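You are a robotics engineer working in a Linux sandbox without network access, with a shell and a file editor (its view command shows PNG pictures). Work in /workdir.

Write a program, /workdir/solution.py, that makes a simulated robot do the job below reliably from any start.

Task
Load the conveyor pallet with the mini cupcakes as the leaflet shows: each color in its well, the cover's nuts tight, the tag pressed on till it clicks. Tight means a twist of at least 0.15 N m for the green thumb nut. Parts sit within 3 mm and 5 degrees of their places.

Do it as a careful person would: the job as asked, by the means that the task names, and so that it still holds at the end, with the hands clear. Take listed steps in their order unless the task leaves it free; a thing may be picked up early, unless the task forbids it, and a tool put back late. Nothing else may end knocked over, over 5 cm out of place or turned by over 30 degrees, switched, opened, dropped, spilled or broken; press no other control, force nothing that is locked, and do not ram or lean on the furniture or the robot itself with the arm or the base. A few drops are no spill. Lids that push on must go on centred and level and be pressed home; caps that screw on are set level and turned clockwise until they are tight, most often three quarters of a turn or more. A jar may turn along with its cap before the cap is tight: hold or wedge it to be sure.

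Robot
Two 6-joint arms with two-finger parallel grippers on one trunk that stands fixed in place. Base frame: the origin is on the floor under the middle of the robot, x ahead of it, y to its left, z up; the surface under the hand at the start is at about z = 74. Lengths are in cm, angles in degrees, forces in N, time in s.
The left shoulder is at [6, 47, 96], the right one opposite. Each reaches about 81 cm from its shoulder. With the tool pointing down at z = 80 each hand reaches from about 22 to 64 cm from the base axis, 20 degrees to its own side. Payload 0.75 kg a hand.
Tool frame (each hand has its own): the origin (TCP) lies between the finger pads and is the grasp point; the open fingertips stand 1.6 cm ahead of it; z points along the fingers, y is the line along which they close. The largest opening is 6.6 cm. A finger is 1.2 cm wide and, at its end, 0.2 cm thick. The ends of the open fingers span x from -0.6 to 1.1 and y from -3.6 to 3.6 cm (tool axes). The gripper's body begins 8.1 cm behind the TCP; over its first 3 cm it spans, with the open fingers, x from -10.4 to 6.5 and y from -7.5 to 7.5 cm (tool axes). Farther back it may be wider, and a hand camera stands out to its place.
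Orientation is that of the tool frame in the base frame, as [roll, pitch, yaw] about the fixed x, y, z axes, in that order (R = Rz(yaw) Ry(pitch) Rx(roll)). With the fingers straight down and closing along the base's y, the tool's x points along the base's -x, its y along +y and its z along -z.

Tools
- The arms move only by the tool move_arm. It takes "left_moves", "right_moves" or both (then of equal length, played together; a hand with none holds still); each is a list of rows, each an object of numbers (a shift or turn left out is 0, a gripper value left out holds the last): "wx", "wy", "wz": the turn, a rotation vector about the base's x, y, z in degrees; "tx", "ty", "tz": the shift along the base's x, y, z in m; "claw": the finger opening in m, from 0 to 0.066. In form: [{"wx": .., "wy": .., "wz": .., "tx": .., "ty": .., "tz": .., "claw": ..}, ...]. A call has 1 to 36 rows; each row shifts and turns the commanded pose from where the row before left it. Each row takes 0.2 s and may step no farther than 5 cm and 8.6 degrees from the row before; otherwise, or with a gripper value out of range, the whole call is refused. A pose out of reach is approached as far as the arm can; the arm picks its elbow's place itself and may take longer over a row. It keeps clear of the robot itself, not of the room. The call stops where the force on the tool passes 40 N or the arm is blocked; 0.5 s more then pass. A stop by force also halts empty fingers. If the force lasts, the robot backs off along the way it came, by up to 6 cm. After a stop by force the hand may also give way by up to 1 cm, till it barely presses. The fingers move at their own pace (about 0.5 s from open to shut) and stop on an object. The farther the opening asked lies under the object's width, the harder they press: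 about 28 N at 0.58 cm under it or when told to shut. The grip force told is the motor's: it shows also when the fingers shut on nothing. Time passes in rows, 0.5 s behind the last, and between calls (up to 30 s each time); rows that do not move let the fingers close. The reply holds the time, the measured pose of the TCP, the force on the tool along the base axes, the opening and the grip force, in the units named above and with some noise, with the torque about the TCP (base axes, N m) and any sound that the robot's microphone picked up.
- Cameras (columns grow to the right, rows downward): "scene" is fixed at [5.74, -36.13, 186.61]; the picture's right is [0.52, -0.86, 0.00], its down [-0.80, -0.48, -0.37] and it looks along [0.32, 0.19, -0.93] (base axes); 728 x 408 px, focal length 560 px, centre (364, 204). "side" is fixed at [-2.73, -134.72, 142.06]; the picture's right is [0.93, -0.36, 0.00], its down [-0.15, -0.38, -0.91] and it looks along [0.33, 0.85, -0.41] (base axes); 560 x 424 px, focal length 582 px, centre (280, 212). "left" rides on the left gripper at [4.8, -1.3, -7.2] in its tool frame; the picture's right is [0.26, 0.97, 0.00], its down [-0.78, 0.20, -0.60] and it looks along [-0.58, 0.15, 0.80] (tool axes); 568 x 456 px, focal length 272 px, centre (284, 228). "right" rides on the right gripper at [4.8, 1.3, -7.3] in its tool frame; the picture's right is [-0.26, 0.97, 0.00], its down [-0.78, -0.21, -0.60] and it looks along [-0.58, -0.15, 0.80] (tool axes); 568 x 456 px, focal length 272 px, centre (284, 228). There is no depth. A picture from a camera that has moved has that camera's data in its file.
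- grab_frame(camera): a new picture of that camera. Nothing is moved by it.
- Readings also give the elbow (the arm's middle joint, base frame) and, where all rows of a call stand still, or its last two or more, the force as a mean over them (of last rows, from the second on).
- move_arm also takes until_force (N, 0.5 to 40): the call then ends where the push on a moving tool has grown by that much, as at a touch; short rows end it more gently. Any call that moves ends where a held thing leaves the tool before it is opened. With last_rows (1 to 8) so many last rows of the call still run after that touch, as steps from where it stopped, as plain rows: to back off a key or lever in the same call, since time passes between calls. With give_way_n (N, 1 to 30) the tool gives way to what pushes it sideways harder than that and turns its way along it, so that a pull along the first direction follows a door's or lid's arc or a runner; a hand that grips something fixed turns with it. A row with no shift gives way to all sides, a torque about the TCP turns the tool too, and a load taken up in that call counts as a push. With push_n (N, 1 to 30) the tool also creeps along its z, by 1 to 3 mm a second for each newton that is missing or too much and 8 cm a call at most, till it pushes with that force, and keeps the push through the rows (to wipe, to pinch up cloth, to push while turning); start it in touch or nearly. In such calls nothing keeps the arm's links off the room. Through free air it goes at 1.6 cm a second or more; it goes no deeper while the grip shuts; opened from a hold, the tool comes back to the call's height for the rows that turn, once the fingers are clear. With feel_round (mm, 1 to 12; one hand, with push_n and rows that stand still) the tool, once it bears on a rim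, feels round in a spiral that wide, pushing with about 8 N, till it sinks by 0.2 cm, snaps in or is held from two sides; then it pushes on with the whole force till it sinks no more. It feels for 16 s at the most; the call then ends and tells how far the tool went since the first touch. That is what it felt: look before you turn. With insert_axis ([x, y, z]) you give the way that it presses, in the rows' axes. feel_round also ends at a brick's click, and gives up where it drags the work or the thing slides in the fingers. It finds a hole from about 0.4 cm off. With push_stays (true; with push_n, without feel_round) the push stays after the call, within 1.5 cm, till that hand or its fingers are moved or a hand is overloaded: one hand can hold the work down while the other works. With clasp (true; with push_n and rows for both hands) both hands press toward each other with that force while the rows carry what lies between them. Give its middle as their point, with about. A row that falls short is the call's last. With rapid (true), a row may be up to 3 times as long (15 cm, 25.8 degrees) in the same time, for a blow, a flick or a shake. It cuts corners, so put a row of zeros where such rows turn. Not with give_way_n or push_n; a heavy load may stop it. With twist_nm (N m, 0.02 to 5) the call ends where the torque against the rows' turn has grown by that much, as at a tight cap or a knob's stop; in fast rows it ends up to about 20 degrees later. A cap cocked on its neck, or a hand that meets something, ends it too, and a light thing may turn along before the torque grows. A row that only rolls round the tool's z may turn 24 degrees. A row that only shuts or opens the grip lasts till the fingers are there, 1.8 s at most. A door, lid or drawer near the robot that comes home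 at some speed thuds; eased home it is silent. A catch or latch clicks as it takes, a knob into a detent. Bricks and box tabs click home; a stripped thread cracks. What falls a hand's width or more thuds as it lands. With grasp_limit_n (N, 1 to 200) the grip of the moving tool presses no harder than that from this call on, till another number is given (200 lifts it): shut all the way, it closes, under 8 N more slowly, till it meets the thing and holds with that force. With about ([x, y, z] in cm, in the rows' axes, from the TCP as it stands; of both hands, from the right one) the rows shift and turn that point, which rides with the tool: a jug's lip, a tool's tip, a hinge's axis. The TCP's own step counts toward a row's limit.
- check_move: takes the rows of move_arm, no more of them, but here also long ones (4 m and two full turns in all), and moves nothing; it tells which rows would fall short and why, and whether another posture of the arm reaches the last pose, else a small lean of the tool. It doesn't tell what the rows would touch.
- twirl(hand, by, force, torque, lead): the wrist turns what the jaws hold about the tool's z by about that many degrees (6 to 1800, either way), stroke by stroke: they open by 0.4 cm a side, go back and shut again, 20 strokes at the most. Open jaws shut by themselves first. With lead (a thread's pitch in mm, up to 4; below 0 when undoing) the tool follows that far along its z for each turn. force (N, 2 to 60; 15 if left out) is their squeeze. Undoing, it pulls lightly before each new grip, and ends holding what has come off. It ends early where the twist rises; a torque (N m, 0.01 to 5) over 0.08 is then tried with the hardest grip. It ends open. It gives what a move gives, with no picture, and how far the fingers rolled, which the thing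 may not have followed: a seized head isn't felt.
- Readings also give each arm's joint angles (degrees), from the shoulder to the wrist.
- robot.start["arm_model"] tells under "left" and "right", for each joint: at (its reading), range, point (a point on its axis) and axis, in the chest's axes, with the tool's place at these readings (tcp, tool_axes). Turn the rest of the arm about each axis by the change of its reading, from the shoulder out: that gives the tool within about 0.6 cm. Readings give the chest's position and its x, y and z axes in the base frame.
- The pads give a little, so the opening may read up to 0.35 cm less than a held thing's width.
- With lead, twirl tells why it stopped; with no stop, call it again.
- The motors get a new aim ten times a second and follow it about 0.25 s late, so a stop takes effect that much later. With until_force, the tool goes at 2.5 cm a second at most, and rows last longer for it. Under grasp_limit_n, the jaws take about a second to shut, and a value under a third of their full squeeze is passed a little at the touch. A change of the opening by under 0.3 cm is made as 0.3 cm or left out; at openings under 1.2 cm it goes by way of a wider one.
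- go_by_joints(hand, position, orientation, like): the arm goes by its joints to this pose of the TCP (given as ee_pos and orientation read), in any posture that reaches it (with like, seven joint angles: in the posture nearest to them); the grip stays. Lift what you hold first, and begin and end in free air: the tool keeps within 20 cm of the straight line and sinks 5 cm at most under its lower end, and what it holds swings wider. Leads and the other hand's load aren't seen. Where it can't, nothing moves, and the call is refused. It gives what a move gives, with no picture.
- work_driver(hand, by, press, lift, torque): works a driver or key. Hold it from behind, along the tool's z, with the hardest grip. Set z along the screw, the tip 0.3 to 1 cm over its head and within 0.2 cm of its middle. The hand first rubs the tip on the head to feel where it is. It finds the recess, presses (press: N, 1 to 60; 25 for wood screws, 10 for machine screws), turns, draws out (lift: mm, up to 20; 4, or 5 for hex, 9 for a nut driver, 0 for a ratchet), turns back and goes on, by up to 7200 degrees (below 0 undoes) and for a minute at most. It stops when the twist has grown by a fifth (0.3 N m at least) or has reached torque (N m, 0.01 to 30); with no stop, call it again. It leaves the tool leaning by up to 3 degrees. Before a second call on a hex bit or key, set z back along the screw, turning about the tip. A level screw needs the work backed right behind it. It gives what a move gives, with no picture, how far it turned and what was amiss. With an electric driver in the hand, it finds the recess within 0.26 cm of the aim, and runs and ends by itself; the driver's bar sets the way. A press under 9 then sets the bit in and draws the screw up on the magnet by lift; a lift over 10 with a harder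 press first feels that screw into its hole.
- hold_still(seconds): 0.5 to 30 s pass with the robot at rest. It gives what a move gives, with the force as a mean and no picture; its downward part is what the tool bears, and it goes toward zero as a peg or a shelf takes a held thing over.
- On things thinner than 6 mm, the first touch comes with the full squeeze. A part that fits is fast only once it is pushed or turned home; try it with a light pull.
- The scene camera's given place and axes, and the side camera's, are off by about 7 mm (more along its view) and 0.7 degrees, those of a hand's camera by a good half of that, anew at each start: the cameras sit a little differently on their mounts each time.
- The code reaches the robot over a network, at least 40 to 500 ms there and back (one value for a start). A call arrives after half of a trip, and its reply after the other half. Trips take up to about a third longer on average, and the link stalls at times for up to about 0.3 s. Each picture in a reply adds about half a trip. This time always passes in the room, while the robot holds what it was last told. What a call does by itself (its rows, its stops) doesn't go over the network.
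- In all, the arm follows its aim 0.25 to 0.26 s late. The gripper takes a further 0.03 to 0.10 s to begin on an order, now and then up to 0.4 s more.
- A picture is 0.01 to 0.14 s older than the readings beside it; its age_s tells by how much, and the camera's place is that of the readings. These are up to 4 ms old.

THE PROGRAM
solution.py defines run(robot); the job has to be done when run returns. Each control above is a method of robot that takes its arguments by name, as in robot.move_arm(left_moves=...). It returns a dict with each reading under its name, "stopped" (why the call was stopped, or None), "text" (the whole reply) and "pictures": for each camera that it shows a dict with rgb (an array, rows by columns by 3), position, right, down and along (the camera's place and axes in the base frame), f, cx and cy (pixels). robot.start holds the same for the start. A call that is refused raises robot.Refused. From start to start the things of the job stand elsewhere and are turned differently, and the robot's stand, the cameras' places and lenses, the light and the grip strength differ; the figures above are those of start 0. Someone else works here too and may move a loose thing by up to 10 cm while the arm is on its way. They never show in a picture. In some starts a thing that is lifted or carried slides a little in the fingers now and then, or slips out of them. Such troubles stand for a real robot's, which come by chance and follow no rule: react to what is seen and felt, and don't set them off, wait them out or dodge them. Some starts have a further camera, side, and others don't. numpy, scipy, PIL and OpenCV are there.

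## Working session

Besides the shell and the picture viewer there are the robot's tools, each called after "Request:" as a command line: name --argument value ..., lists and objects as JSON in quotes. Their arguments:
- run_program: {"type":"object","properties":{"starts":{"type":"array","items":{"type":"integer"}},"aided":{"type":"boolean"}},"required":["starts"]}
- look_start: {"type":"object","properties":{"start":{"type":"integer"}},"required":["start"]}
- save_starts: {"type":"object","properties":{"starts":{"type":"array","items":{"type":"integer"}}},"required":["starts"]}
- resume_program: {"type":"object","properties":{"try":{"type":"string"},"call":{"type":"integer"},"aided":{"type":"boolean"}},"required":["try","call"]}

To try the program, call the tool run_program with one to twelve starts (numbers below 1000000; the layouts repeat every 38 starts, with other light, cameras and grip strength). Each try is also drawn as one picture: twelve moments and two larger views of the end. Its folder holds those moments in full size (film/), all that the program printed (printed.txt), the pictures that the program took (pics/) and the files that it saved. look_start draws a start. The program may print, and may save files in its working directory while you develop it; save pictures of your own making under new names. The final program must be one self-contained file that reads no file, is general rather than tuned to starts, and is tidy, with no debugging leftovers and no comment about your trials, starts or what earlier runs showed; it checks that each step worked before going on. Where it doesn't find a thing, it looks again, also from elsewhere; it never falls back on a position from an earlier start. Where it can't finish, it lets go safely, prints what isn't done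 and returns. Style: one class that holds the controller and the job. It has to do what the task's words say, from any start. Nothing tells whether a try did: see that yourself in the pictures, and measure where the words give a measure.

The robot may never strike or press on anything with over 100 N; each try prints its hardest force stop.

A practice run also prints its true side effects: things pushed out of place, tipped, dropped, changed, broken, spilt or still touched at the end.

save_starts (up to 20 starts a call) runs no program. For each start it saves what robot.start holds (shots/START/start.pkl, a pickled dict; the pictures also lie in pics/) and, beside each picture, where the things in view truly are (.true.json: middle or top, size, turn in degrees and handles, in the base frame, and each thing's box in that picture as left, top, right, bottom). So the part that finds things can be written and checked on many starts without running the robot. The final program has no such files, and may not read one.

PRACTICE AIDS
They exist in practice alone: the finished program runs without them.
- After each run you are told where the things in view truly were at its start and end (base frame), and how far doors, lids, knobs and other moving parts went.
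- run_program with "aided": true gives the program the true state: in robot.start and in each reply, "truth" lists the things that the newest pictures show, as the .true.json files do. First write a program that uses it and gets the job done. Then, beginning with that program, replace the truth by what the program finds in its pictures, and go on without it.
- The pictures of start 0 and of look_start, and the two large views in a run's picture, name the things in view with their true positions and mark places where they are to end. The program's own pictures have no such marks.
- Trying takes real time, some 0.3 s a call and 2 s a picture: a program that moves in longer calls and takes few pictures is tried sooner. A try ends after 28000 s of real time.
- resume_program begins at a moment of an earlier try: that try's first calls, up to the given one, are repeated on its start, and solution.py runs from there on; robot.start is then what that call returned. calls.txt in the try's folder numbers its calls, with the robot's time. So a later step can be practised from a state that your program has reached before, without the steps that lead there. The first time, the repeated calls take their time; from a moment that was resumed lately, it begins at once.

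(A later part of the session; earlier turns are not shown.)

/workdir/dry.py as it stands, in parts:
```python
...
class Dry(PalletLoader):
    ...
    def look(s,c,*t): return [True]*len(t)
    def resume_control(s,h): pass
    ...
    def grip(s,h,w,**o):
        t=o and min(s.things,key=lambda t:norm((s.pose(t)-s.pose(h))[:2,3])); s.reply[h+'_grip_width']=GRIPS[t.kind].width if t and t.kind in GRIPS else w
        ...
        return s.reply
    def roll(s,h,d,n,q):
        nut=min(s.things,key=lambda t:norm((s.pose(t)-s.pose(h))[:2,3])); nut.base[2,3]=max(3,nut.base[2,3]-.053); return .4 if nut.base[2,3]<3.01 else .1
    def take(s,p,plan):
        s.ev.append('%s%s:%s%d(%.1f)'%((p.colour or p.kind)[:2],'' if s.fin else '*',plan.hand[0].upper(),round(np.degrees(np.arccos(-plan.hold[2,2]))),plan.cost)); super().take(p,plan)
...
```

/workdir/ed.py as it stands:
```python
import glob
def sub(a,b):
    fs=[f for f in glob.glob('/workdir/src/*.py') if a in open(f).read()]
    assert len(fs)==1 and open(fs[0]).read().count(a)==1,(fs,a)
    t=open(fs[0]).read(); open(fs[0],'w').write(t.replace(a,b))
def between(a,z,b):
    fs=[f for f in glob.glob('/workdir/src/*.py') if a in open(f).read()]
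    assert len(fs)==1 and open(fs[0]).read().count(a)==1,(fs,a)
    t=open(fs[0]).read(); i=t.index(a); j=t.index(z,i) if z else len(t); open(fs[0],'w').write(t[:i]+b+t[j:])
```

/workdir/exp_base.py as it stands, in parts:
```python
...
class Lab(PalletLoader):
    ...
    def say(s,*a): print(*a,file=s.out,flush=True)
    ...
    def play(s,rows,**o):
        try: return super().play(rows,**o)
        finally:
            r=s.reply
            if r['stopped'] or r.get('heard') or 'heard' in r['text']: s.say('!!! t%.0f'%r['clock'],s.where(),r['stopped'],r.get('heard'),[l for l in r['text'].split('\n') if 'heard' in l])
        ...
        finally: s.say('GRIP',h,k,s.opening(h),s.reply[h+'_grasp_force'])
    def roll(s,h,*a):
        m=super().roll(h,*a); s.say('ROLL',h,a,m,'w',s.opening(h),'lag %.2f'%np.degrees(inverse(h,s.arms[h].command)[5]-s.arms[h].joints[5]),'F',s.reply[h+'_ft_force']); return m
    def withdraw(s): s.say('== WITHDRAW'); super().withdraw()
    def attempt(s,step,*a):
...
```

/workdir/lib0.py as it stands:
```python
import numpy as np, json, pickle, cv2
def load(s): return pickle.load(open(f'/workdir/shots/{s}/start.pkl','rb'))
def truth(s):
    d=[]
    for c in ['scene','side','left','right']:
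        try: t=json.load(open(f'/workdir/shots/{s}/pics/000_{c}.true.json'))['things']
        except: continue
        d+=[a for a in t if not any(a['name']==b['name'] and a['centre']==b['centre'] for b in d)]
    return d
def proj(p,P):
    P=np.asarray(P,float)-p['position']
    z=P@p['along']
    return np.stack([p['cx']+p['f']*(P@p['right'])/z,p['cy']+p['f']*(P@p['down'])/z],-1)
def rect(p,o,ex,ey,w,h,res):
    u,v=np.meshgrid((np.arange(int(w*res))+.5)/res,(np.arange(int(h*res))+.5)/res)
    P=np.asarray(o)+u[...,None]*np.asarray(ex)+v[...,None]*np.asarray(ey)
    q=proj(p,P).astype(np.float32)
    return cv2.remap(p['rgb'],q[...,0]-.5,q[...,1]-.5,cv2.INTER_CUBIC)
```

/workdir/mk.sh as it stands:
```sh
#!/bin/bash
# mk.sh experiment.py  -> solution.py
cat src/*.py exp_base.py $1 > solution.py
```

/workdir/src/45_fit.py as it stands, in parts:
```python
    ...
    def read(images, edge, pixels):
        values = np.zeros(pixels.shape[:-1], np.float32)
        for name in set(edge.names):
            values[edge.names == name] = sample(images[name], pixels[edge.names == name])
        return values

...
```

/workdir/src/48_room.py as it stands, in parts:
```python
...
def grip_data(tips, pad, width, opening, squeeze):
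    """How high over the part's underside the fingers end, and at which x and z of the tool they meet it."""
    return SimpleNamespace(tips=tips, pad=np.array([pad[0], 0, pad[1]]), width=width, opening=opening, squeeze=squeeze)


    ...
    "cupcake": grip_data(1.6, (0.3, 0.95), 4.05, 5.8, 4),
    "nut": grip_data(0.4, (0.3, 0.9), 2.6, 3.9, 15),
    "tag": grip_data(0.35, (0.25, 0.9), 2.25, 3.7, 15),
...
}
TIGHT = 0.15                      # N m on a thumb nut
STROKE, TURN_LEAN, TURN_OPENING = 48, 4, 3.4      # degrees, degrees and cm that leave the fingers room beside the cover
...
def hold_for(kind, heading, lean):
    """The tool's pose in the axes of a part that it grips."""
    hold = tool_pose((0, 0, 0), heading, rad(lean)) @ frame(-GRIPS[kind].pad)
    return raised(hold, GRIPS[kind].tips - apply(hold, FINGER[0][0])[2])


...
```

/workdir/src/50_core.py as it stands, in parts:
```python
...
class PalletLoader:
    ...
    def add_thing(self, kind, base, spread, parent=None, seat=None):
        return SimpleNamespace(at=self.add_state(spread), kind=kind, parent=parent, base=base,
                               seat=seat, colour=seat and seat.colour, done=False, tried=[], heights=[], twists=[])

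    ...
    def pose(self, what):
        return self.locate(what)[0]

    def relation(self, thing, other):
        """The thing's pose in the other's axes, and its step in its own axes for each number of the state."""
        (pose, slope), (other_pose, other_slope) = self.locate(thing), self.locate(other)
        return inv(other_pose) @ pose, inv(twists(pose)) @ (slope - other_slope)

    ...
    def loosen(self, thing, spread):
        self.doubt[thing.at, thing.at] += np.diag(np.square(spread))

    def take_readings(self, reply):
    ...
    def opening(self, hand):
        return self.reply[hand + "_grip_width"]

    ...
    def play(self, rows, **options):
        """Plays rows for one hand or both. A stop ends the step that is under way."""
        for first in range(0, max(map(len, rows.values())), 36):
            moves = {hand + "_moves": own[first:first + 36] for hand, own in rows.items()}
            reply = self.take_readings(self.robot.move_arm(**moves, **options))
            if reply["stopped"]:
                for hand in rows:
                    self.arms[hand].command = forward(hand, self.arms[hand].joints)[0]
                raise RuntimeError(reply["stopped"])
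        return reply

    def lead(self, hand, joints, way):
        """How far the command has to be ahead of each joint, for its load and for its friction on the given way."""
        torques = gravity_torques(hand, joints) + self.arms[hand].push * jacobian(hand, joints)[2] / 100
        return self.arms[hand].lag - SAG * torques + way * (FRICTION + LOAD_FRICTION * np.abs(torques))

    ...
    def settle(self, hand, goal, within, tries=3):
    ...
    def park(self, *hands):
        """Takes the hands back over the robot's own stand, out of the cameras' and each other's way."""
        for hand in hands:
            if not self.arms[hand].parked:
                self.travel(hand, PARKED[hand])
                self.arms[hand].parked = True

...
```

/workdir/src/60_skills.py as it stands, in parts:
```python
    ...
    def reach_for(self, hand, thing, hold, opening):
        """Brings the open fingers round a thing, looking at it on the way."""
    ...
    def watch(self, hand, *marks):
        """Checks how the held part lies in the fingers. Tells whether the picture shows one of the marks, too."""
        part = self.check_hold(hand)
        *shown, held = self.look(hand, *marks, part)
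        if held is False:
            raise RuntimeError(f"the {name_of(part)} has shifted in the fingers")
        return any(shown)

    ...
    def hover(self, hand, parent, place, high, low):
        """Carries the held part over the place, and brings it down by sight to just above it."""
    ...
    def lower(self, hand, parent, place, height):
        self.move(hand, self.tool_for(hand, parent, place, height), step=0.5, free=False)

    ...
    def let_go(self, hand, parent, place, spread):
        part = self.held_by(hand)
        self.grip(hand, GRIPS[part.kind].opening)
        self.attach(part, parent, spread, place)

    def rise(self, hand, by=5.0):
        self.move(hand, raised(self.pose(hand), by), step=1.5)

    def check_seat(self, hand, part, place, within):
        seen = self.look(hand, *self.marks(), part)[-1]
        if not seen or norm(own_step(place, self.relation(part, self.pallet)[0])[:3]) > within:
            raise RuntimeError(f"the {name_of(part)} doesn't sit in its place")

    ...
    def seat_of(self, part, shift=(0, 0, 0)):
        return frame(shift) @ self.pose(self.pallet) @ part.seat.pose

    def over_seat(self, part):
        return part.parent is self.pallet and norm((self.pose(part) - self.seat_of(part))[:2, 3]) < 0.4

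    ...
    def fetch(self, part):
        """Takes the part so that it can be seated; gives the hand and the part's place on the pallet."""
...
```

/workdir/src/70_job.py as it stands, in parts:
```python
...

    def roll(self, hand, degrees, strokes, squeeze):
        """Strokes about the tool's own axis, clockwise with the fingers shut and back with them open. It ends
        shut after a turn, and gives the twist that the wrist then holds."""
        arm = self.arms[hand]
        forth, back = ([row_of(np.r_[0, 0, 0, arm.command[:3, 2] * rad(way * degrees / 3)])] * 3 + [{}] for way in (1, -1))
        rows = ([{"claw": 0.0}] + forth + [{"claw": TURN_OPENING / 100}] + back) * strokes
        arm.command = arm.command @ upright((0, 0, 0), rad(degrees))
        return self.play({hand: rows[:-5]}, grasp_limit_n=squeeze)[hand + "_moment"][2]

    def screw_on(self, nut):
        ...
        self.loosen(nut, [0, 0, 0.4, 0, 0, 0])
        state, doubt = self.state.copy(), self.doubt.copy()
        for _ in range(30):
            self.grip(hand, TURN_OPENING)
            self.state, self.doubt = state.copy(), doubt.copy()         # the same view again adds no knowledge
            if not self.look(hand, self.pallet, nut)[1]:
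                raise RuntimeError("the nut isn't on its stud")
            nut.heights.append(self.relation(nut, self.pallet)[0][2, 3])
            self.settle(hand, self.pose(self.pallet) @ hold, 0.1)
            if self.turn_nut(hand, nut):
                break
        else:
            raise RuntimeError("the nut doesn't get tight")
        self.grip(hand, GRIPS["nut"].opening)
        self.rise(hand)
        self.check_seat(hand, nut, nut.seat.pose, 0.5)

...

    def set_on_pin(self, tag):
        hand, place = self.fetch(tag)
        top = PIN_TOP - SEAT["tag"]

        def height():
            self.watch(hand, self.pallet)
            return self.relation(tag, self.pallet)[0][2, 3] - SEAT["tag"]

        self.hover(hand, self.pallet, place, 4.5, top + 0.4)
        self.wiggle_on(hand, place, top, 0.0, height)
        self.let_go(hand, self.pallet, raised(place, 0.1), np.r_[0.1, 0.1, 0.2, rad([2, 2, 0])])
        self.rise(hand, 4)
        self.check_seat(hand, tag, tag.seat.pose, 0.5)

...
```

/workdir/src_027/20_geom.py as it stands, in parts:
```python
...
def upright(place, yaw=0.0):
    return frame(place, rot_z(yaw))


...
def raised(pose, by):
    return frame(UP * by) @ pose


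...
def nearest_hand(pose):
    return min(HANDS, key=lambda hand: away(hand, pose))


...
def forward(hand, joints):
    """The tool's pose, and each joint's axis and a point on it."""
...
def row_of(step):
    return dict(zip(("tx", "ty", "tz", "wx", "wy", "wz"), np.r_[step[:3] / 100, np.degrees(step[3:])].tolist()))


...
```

```bash
cd /workdir && head -5 runs/029_start0/printed.txt | cut -c1-200; python3 - <<'E'
from ed import *
between('''    def roll(self, hand, degrees, strokes, squeeze):''','''    def set_on_pin''','''    def roll(self, hand, degrees, count):
        """Rows that turn the tool about its own axis, clockwise as seen from behind it."""
        return [row_of(np.r_[0, 0, 0, self.arms[hand].command[:3, 2] * rad(degrees / count)])] * count + [{}]

    def turn_nut(self, hand, squeeze):
        """Four strokes, forth with the fingers shut and back with them open."""
        forth = [{"claw": 0.0}] + self.roll(hand, STROKE, 3)
        back = [{"claw": TURN_OPENING / 100}] + self.roll(hand, -STROKE, 3)
        self.play({hand: (forth + back) * 3 + forth}, grasp_limit_n=squeeze)
        self.arms[hand].command = self.arms[hand].command @ upright((0, 0, 0), rad(STROKE))

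    def is_tight(self, hand):
        """A slow stroke, clear of the cover, that ends where the nut stands well more than the least twist."""
        self.grip(hand, 0, grasp_limit_n=FIRM)
        if self.play({hand: self.roll(hand, 32, 10)}, twist_nm=TIGHT + 0.05)["stopped"]:
            return True
        self.play({hand: [{"claw": TURN_OPENING / 100}] + self.roll(hand, -32, 2)})
        return False

    def set_on_stud(self, nut):
        hand, place = self.fetch(nut)
        self.hover(hand, self.pallet, place, 4.5, STUD_TOP - SEAT["nut"] + 0.4)
        self.lower(hand, self.pallet, place, 0.35)
        self.watch(hand, self.pallet)
        self.let_go(hand, self.pallet, raised(place, 0.6), np.r_[0.05, 0.05, 0.15, rad([1, 1, 0])])

    def screw_on(self, nut):
        """Sets the nut on its stud and turns it, firmly once it is nearly down on the cover, till it is tight."""
        if not self.over_seat(nut):
            self.set_on_stud(nut)
        hand, inward = nearest_hand(self.seat_of(nut)), 0 if nut.seat.pose[0, 3] < 0 else np.pi
        hold = nut.seat.pose @ hold_for("nut", inward, TURN_LEAN) @ upright((0, 0, 0), rad(-STROKE / 2))
        if norm((self.pose(hand) - self.pose(nut))[:3, 3]) > 4:
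            self.park(OTHER[hand])
            self.reach_for(hand, nut, inv(self.relation(nut, self.pallet)[0]) @ hold, GRIPS["nut"].opening)
        self.loosen(self.pallet, [0.2, 0.2, 0, 0, 0, rad(0.8)])
        self.loosen(nut, [0, 0, 0.4, 0, 0, 0])
        state, doubt = self.state.copy(), self.doubt.copy()
        for _ in range(24):
            self.grip(hand, TURN_OPENING)
            state[self.pallet.at] = self.state[self.pallet.at]          # the pallet may creep under the strokes,
            self.state, self.doubt = state.copy(), doubt.copy()         # but the same view again adds no certainty
            if not self.look(hand, self.pallet, nut)[1]:
                raise RuntimeError("the nut isn't on its stud")
            self.settle(hand, self.pose(nut) @ inv(self.relation(nut, self.pallet)[0]) @ hold, 0.1)
            down = self.relation(nut, self.pallet)[0][2, 3] < SEAT["nut"] + 0.22
            if down and self.is_tight(hand):
                break
            self.turn_nut(hand, FIRM if down else GRIPS["nut"].squeeze)
        else:
            raise RuntimeError("the nut doesn't get tight")
        self.grip(hand, GRIPS["nut"].opening)
        self.rise(hand)
        self.resume_control(hand)
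        self.check_seat(hand, nut, nut.seat.pose, 0.35)

''')
sub('''self.settle(hand, self.pose(nut) @ inv(self.relation(nut, self.pallet)[0]) @ hold, 0.1)''','''self.settle(hand, self.pose(self.pallet) @ hold, 0.1)''')
sub('''tried=[], heights=[], twists=[])''','''tried=[])''')
sub('''"nut": grip_data(0.4, (0.3, 0.9)''','''"nut": grip_data(0.4, (0.2, 0.9)''')
sub('''TIGHT = 0.15                      # N m on a thumb nut''','''TIGHT, FIRM = 0.15, 26            # N m on a thumb nut, and N of a grip that can give twice as much''')
between('''        """Plays rows for one hand or both.''','''    def lead(''','''        """Plays rows for one hand or both. A stop that wasn't asked for ends the step that is under way."""
        for first in range(0, max(map(len, rows.values())), 36):
            moves = {hand + "_moves": own[first:first + 36] for hand, own in rows.items()}
            reply = self.take_readings(self.robot.move_arm(**moves, **options))
            if reply["stopped"]:
                for hand in rows:
                    self.arms[hand].command = forward(hand, self.arms[hand].joints)[0]
                if "twist_nm" not in options or "torque" not in reply["stopped"]:
                    raise RuntimeError(reply["stopped"])
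        return reply

''')
E
python3 - <<'E'
t=open('/workdir/exp_base.py').read()
i=t.index('    def roll(s,h,*a):'); j=t.index('    def withdraw')
t=t[:i]+'''    def turn_nut(s,h,q):
        super().turn_nut(h,q); s.say('ROLL',h,'(48, 4, %d)'%(25 if q>20 else 15),s.reply[h+'_moment'][2],'w',s.opening(h))
    def is_tight(s,h):
        q=s.arms[h].joints[5]; m=super().is_tight(h); s.say('TEST',h,m,'rolled %.0f'%np.degrees(s.arms[h].joints[5]-q),s.opening(h),s.reply[h+'_grasp_force']); return m
'''+t[j:]
open('/workdir/exp_base.py','w').write(t)
t=open('/workdir/dry.py').read()
i=t.index('    def roll('); j=t.index('    def take(')
t=t[:i]+'''    def turn_nut(s,h,q):
        nut=min(s.things,key=lambda t:norm((s.pose(t)-s.pose(h))[:2,3])); nut.base[2,3]=max(3,nut.base[2,3]-.2)
    def is_tight(s,h): return True
'''+t[j:]
open('/workdir/dry.py','w').write(t)
E
python3 dry.py 0
grep -B4 "MISHAP" runs/028_start24/log.txt | cut -c1-200
for s in 24 6 8 9; do echo start $s; awk '/== press_on/{c++} c>=1' runs/028_start$s/log.txt | grep -E "== take|wiggle_on|watch.* tag|check_seat.* tag|push_down" | tail -n 12 | sed -E 's/orange tag//; s/ +/ /g; s/<press_on<fill//' | cut -c1-150; done
```

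```text
start -82.6 3.39 (-128.0, [44.7, -19.1, 77.8])
25 0.1 12 F 22.2 rolled 50 M 0.11 0.1 w 2.56 None (179.0, [44.7, -19.1, 77.8]) None
25 0.1 12 F 22.5 rolled 50 M -0.04 0.1 w 2.62 None (134.0, [44.6, -19.1, 77.8]) None
25 0.1 12 F 22.9 rolled 48 M -0.07 0.09 w 2.66 None (87.0, [44.5, -19.2, 77.8]) None
25 0.1 12 F 22.8 rolled 42 M -0.06 -0.27 w 2.66 stopped in row 11 (right hand): the torque grew by the amount asked; the commanded pose is now the measured one (55.0, [44.5, -19.2, 77.8]) None
0 13s gr*:L0(4.2) SLIDE[-3.  9.][12, 0] ne:R0(1.0) pi:R18(4.3) wh:R6(3.6) br:R0(2.5) wh:L0(2.5) br:R0(3.6) pi:R0(2.5) co:L18(3.1) gr:R0(4.0) gr*:L24(5.6) gr:L0(3.3) or:R6(3.9) 
t667 reach_for<take<fetch right [24.5   6.11 80.58] err [-0.06 -0.1   0.03] [-0.1  0.   0. ] F [-0.9, -1.6, -1.1] w 3.91 
   #83 reach_for right green nut BAD p0.00 l180 s0 true [33.2, 5.8, 74.8] tilt 0 off [-8.94  0.17  0.  ]
== FAILED take RuntimeError("the green nut isn't where it should be")
== FAILED screw_on RuntimeError("the green nut isn't where it should be")
== MISHAP the green nut isn't where it should be
start 24
t1056 settle<wiggle_on<set_on_pin right [ 40.25 -17.87 78.32] err [-0.13 -0.04 0.1 ] [-0.2 0.2 0.3] F [4.8, 3.3, -1.9] w 2.31 
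t1058 settle<wiggle_on<set_on_pin right [ 40.25 -17.87 78.32] err [0.09 0.06 0.02] [-0. -0.2 0. ] F [-0.4, 0.4, -1.3] w 2.31 
t1059 settle<wiggle_on<set_on_pin right [ 40.25 -17.87 78.32] err [-0.03 0.02 0.02] [-0.1 0.1 0.1] F [-0.3, -1.8, -0.4] w 2.31 
 #122 watch right ok p0.95 l106 s0 true [40.4, -18.4, 77.2] tilt 2 off [-0.11 0.33 0.06] rel [ 0.38 -0.01 1.91] tl 0.2
t1066 wiggle_on<set_on_pin<press_on right [ 40.12 -18.02 77.31] err [-0.09 -0.1 -0.15] [-0.3 0.3 -0.2] F [2.5, 2.7, -1.6] w 2.31 
 #123 watch right ok p1.00 l110 s1 true [40.3, -18.4, 76.4] tilt 2 off [-0.08 0.31 0. ] rel [ 0.39 -0.01 1.93] tl 0.5
 #124 check_seat right ok p1.00 l177 s0 true [40.3, -18.4, 76.2] tilt 0 off [-0.05 0.4 -0.08] rel [13.77 -5.61 1.22] tl 0.2
t1085 push_down right [ 40.43 -17.63 78.97] err [0. 0.03 0.01] [ 0.1 -0. -0. ] F [0.6, 0.0, 6.5] w 0.0 push 14
t1087 push_down right [ 40.43 -17.66 78.96] err [0. 0.02 0.02] [ 0. 0. -0.] F [0.6, 0.7, 11.2] w 0.0 push 21
!!! t1088 push_down None snap ['heard: snap']
t1088 push_down right [ 40.43 -17.68 78.94] err [0.03 0.01 0.08] [ 0.1 -0.1 -0. ] F [-0.1, 0.0, 12.8] w 0.0 push 28
 #128 check_seat right ok p1.00 l168 s6 true [40.3, -18.4, 76.1] tilt 0 off [-0.05 0.37 -0.01] rel [13.79 -5.61 1.19] tl 0.6
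start 6
 #117 watch right ok p1.00 l131 s0 true [60.2, -25.6, 77.5] tilt 0 off [0.74 0.82 0.05] rel [ 0.54 -0.05 2.14] tl 0.5
 #118 watch right ok p1.00 l124 s1 true [37.4, -17.1, 80.6] tilt 0 off [ 0.45 0.65 -0.07] rel [ 0.51 -0.04 2.16] tl 0.1
 #119 watch right ok p1.00 l124 s1 true [37.3, -17.2, 77.4] tilt 0 off [0.43 0.57 0. ] rel [ 0.51 -0.03 2.11] tl 0.2
 #120 watch right ok p1.00 l125 s0 true [37.5, -17.2, 77.2] tilt 0 off [0.39 0.58 0.01] rel [ 0.52 -0.02 2.09] tl 0.1
t1010 wiggle_on<set_on_pin<press_on right [ 37.9 -16.26 77.48] err [-0.03 -0.16 -0.06] [-0.2 -0.1 0.3] F [-2.9, -0.7, -0.1] w 2.29 
 #121 watch right ok p1.00 l125 s2 true [37.5, -17.0, 76.4] tilt 12 off [ 0.39 0.57 -0.07] rel [ 0.57 -0.01 2.07] tl 0.2
 #122 check_seat right ok p0.99 l202 s0 true [37.4, -17.2, 76.2] tilt 0 off [ 0.46 0.64 -0.09] rel [13.82 -5.62 1.22] tl 0.1
t1032 push_down right [ 38.17 -16.17 78.94] err [0. 0. 0.] [-0. 0.1 0.1] F [1.4, 0.7, 10.3] w 0.0 push 14
t1034 push_down right [ 38.16 -16.18 78.94] err [0.01 0. 0.01] [-0.1 -0. 0.1] F [0.4, 0.6, 13.8] w 0.0 push 21
!!! t1035 push_down None snap ['heard: snap']
t1035 push_down right [ 38.15 -16.18 78.93] err [0.02 0.04 0.08] [ 0.1 -0.1 0.1] F [1.4, 1.3, 16.5] w 0.0 push 28
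 #126 check_seat right ok p0.99 l187 s1 true [37.4, -17.1, 76.1] tilt 0 off [ 0.46 0.54 -0.03] rel [13.81 -5.62 1.17] tl 0.2
start 8
 #208 watch right ok p0.94 l121 s3 true [41.6, -17.3, 77.5] tilt 1 off [-0.71 0.13 -0.06] rel [ 0.44 -0.04 2.06] tl 0.4
 #209 watch right ok p0.95 l116 s1 true [41.5, -17.3, 77.3] tilt 0 off [-0.74 0.04 0. ] rel [ 0.46 -0.03 2.04] tl 0.4
t2073 wiggle_on<set_on_pin<press_on right [ 40.85 -17.18 77.45] err [-0.08 -0.03 -0.04] [ 0. 0.2 -0.3] F [2.1, 1.0, -1.1] w 2.33 
 #210 watch right ok p1.00 l116 s1 true [41.7, -17.3, 76.3] tilt 0 off [-0.79 0.08 -0.05] rel [ 0.47 -0.03 2.08] tl 0.2
 #211 check_seat right ok p1.00 l196 s2 true [41.7, -17.3, 76.2] tilt 0 off [-0.77 0.08 -0.13] rel [13.81 -5.51 1.16] tl 0.8
t2093 push_down right [ 41.21 -16.8 79. ] err [0.1 0.05 0.03] [ 0.1 -0.3 -0. ] F [0.1, 0.6, 4.6] w 0.0 push 14
t2095 push_down right [ 41.11 -16.85 78.97] err [0.01 0.01 0.02] [ 0. -0. 0.] F [5.4, 5.7, 7.6] w 0.0 push 21
t2096 push_down right [ 41.09 -16.85 78.96] err [0.08 0.06 0.04] [ 0.2 -0.2 -0. ] F [1.8, 1.8, 14.4] w 0.0 push 28
t2098 push_down right [ 41.02 -16.91 78.91] err [ 0.01 -0.02 0.01] [ 0. -0.1 -0. ] F [1.0, 1.3, 15.0] w 0.0 push 35
!!! t2099 push_down None snap ['heard: snap']
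t2099 push_down right [ 41.01 -16.9 78.9 ] err [0.02 0. 0.1 ] [-0.1 -0.3 0.2] F [1.4, 0.8, 17.6] w 0.0 push 42
 #215 check_seat right ok p1.00 l175 s7 true [41.6, -17.3, 76.1] tilt 0 off [-0.65 0.1 -0.14] rel [13.78 -5.48 1.05] tl 1.3
start 9
t1235 settle<wiggle_on<set_on_pin right [ 34.69 -18.37 78.32] err [-0.03 0.01 0.1 ] [ 0. 0. -0.] F [0.5, 0.2, -1.4] w 2.29 
t1237 settle<wiggle_on<set_on_pin right [ 34.69 -18.37 78.32] err [-0.03 -0. 0.02] [-0. 0. -0.] F [-0.2, 0.0, -2.2] w 2.29 
 #124 watch right ok p1.00 l123 s1 true [35.1, -18.8, 77.4] tilt 10 off [-0.39 0.37 -0.17] rel [ 0.24 -0.02 1.94] tl 0.5
t1244 wiggle_on<set_on_pin<press_on right [ 34.55 -18.51 77.29] err [-0.15 -0.3 -0.26] [-0.5 0.4 -0.1] F [2.4, 3.0, -2.1] w 2.29 
 #125 watch right ok p0.95 l118 s1 true [35.1, -18.6, 76.6] tilt 9 off [-0.37 0.34 -0.1 ] rel [ 0.28 -0.01 1.94] tl 0.9
 #126 check_seat right ok p1.00 l184 s1 true [35.1, -18.7, 76.2] tilt 0 off [-0.37 0.35 -0.21] rel [13.77 -5.58 1.12] tl 0.7
t1268 push_down right [ 34.99 -18. 78.95] err [ 0.07 0.04 -0. ] [ 0.1 -0.2 -0. ] F [-1.6, 0.4, 4.6] w 0.0 push 14
t1269 push_down right [ 34.93 -18.05 78.95] err [0.03 0.02 0.01] [ 0.2 -0.3 -0. ] F [-0.6, -0.8, 8.5] w 0.0 push 21
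t1271 push_down right [ 34.9 -18.07 78.94] err [0.04 0.06 0.06] [ 0.3 -0.4 -0. ] F [0.0, 0.7, 12.2] w 0.0 push 28
!!! t1273 push_down None snap ['heard: snap']
t1273 push_down right [ 34.86 -18.12 78.88] err [-0.05 -0.07 0.08] [ 0.1 -0.2 0. ] F [1.1, 1.8, 13.8] w 0.0 push 35
 #130 check_seat right ok p1.00 l174 s3 true [35.1, -18.7, 76.1] tilt 0 off [-0.35 0.35 -0.19] rel [13.76 -5.56 1.04] tl 0.9
```

```bash
cd /workdir && grep -H "MISHAP" runs/02[2-8]*/log.txt | sed -E 's/runs\///; s/\/log.txt:== MISHAP//' | awk '{k=$1; $1=""; a[k]=a[k] ";" $0} END{for(k in a) print k, a[k]}' | sort | cut -c1-260; grep -H -B3 "MISHAP.*left the" runs/02[2-8]*/log.txt | grep -v FAILED | cut -c6-200; grep -H '!!!' runs/02[2-8]*/log.txt | grep -v snap | cut -c6-220 | head -20
```

```text
024_start10 ; the right hand has no hold of the nest; stopped in row 1 (right hand): the held thing left the tool; the commanded pose is now the measured one; stopped in row 1 (right hand): the held thing left the tool; the commanded pose is now the measured o
024_start12 ; the pink cupcake isn't where it should be; stopped in row 4 (right hand): the held thing left the tool; the commanded pose is now the measured one; the cover doesn't go over the studs; the green nut doesn't sit in its place; the nut doesn't get t
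024_start24 ; the right hand has no hold of the nest; stopped in row 2 (right hand): the held thing left the tool; the commanded pose is now the measured one; stopped in row 1 (right hand): the held thing left the tool; the commanded pose is now the measured o
024_start26 ; the green nut doesn't sit in its place; the green nut doesn't sit in its place; the green nut doesn't sit in its place
024_start5 ; stopped in row 1 (right hand): the held thing left the tool; the commanded pose is now the measured one; stopped in row 1 (right hand): the held thing left the tool; the commanded pose is now the measured one; stopped in row 1 (right hand): the he
024_start9 ; stopped in row 1 (right hand): the held thing left the tool; the commanded pose is now the measured one; stopped in row 1 (right hand): the held thing left the tool; the commanded pose is now the measured one; stopped in row 1 (right hand): the he
027_start0 ; the tag hasn't clicked; the tag hasn't clicked; the tag hasn't clicked
027_start1 ; the nest has shifted in the fingers; the tag hasn't clicked
027_start10 ; the white cupcake isn't where it should be; the white cupcake isn't where it should be; the white cupcake isn't where it should be
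027_start11 ; the brown cupcake isn't where it should be; the tag hasn't clicked
027_start2 ; the green nut isn't where it should be
027_start24 ; the white cupcake isn't where it should be
027_start4 ; the tag hasn't clicked; the tag hasn't clicked
027_start5 ; the pink cupcake has shifted in the fingers; stopped in row 30 (right hand): the held thing left the tool; the commanded pose is now the measured one; the brown cupcake has shifted in the fingers; the brown cupcake has shifted in the fingers; the 
027_start6 ; the left hand doesn't get to its place
027_start8 ; the nest doesn't go over the studs; the nut doesn't get tight; the nut doesn't get tight; the tag hasn't clicked; the tag hasn't clicked; the tag hasn't clicked
027_start9 ; the orange tag isn't where it should be; the tag hasn't clicked
028_start0 ; the nut doesn't get tight; the nut doesn't get tight; the nut doesn't get tight
028_start1 ; no hand can bring the green nut to its place; no hand can bring the green nut to its place; no hand can bring the green nut to its place
028_start24 ; the green nut isn't where it should be
028_start8 ; the nut doesn't get tight; the nut doesn't get tight; the nut doesn't get tight
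024_start10/log.txt-GRIP right cupcake 3.87 0.0
024_start10/log.txt:== MISHAP stopped in row 1 (right hand): the held thing left the tool; the commanded pose is now the measured one

024_start10/log.txt-!!! t281 take<fetch<seat_cupcake stopped in row 1 (right hand): the held thing left the tool; the commanded pose is now the measured one None []
024_start10/log.txt:== MISHAP stopped in row 1 (right hand): the held thing left the tool; the commanded pose is now the measured one

024_start10/log.txt-GRIP right cupcake 3.96 1.8
024_start10/log.txt:== MISHAP stopped in row 1 (right hand): the held thing left the tool; the commanded pose is now the measured one

024_start10/log.txt-GRIP right cupcake 3.93 1.9
024_start10/log.txt:== MISHAP stopped in row 1 (right hand): the held thing left the tool; the commanded pose is now the measured one

024_start10/log.txt-GRIP right cupcake 4.02 1.7
024_start10/log.txt:== MISHAP stopped in row 1 (right hand): the held thing left the tool; the commanded pose is now the measured one

024_start10/log.txt-t574 settle<hover<set_down left [41.14  0.81 79.95] err [ 0.07 -0.08 -0.34] [-0.2 -0.1 -0. ] F [-6.8, 8.2, 0.4] w 3.96 
024_start10/log.txt-!!! t577 settle<hover<set_down stopped in row 4 (left hand): the held thing left the tool; the commanded pose is now the measured one None []
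024_start10/log.txt:== MISHAP stopped in row 4 (left hand): the held thing left the tool; the commanded pose is now the measured one
024_start10/log.txt-== WITHDRAW
024_start10/log.txt-!!! t578 rise<withdraw<withdraw stopped in row 1 (left hand): the held thing left the tool; the commanded pose is now the measured one None []
024_start10/log.txt:== MISHAP stopped in row 1 (left hand): the held thing left the tool; the commanded pose is now the measured one

024_start12/log.txt-!!! t485 take<fetch<seat_cupcake stopped in row 4 (right hand): the held thing left the tool; the commanded pose is now the measured one None []
024_start12/log.txt:== MISHAP stopped in row 4 (right hand): the held thing left the tool; the commanded pose is now the measured one

024_start24/log.txt-!!! t221 take<fetch<seat_cupcake stopped in row 2 (right hand): the held thing left the tool; the commanded pose is now the measured one None []
024_start24/log.txt:== MISHAP stopped in row 2 (right hand): the held thing left the tool; the commanded pose is now the measured one

024_start24/log.txt-GRIP right cupcake 3.91 1.6
024_start24/log.txt:== MISHAP stopped in row 1 (right hand): the held thing left the tool; the commanded pose is now the measured one

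024_start5/log.txt-GRIP right cupcake 3.93 0.1
024_start5/log.txt:== MISHAP stopped in row 1 (right hand): the held thing left the tool; the commanded pose is now the measured one

024_start5/log.txt-GRIP right cupcake 3.93 1.6
024_start5/log.txt:== MISHAP stopped in row 1 (right hand): the held thing left the tool; the commanded pose is now the measured one

024_start5/log.txt-GRIP right cupcake 3.93 0.0
024_start5/log.txt:== MISHAP stopped in row 1 (right hand): the held thing left the tool; the commanded pose is now the measured one

024_start9/log.txt-GRIP right cupcake 3.84 1.7
024_start9/log.txt:== MISHAP stopped in row 1 (right hand): the held thing left the tool; the commanded pose is now the measured one

024_start9/log.txt-GRIP right cupcake 3.92 1.5
024_start9/log.txt:== MISHAP stopped in row 1 (right hand): the held thing left the tool; the commanded pose is now the measured one

024_start9/log.txt-GRIP right cupcake 3.92 2.2
024_start9/log.txt:== MISHAP stopped in row 1 (right hand): the held thing left the tool; the commanded pose is now the measured one

027_start5/log.txt-== WITHDRAW
027_start5/log.txt-t186 rise<withdraw<withdraw right [ 24.44 -41.31  84.56] err [-0.15 -0.02 -0.07] [-0.   0.2 -0.2] F [1.3, -0.3, -1.6] w 3.81 
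027_start5/log.txt-!!! t195 travel<withdraw<withdraw stopped in row 30 (right hand): the held thing left the tool; the commanded pose is now the measured one None []
027_start5/log.txt:== MISHAP stopped in row 30 (right hand): the held thing left the tool; the commanded pose is now the measured one
024_start10/log.txt:!!! t257 grip<close_on<close_on stopped in row 1 (right hand): the held thing left the tool; the commanded pose is now the measured one None []
024_start10/log.txt:!!! t281 take<fetch<seat_cupcake stopped in row 1 (right hand): the held thing left the tool; the commanded pose is now the measured one None []
024_start10/log.txt:!!! t387 grip<close_on<close_on stopped in row 1 (right hand): the held thing left the tool; the commanded pose is now the measured one None []
024_start10/log.txt:!!! t460 grip<close_on<close_on stopped in row 1 (right hand): the held thing left the tool; the commanded pose is now the measured one None []
024_start10/log.txt:!!! t488 grip<close_on<close_on stopped in row 1 (right hand): the held thing left the tool; the commanded pose is now the measured one None []
024_start10/log.txt:!!! t577 settle<hover<set_down stopped in row 4 (left hand): the held thing left the tool; the commanded pose is now the measured one None []
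024_start10/log.txt:!!! t578 rise<withdraw<withdraw stopped in row 1 (left hand): the held thing left the tool; the commanded pose is now the measured one None []
024_start12/log.txt:!!! t485 take<fetch<seat_cupcake stopped in row 4 (right hand): the held thing left the tool; the commanded pose is now the measured one None []
024_start24/log.txt:!!! t221 take<fetch<seat_cupcake stopped in row 2 (right hand): the held thing left the tool; the commanded pose is now the measured one None []
024_start24/log.txt:!!! t254 grip<close_on<close_on stopped in row 1 (right hand): the held thing left the tool; the commanded pose is now the measured one None []
024_start5/log.txt:!!! t170 grip<close_on<close_on stopped in row 1 (right hand): the held thing left the tool; the commanded pose is now the measured one None []
024_start5/log.txt:!!! t205 grip<close_on<close_on stopped in row 1 (right hand): the held thing left the tool; the commanded pose is now the measured one None []
024_start5/log.txt:!!! t234 grip<close_on<close_on stopped in row 1 (right hand): the held thing left the tool; the commanded pose is now the measured one None []
024_start9/log.txt:!!! t126 grip<close_on<close_on stopped in row 1 (right hand): the held thing left the tool; the commanded pose is now the measured one None []
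024_start9/log.txt:!!! t163 grip<close_on<close_on stopped in row 1 (right hand): the held thing left the tool; the commanded pose is now the measured one None []
024_start9/log.txt:!!! t198 grip<close_on<close_on stopped in row 1 (right hand): the held thing left the tool; the commanded pose is now the measured one None []
027_start5/log.txt:!!! t195 travel<withdraw<withdraw stopped in row 30 (right hand): the held thing left the tool; the commanded pose is now the measured one None []
```

```bash
cd /workdir && sed -i 's/^TRIES=3/TRIES=4/' exp_base.py && ./mk.sh e0.py && python3 -c "import solution"
```

```text
(no output)
```

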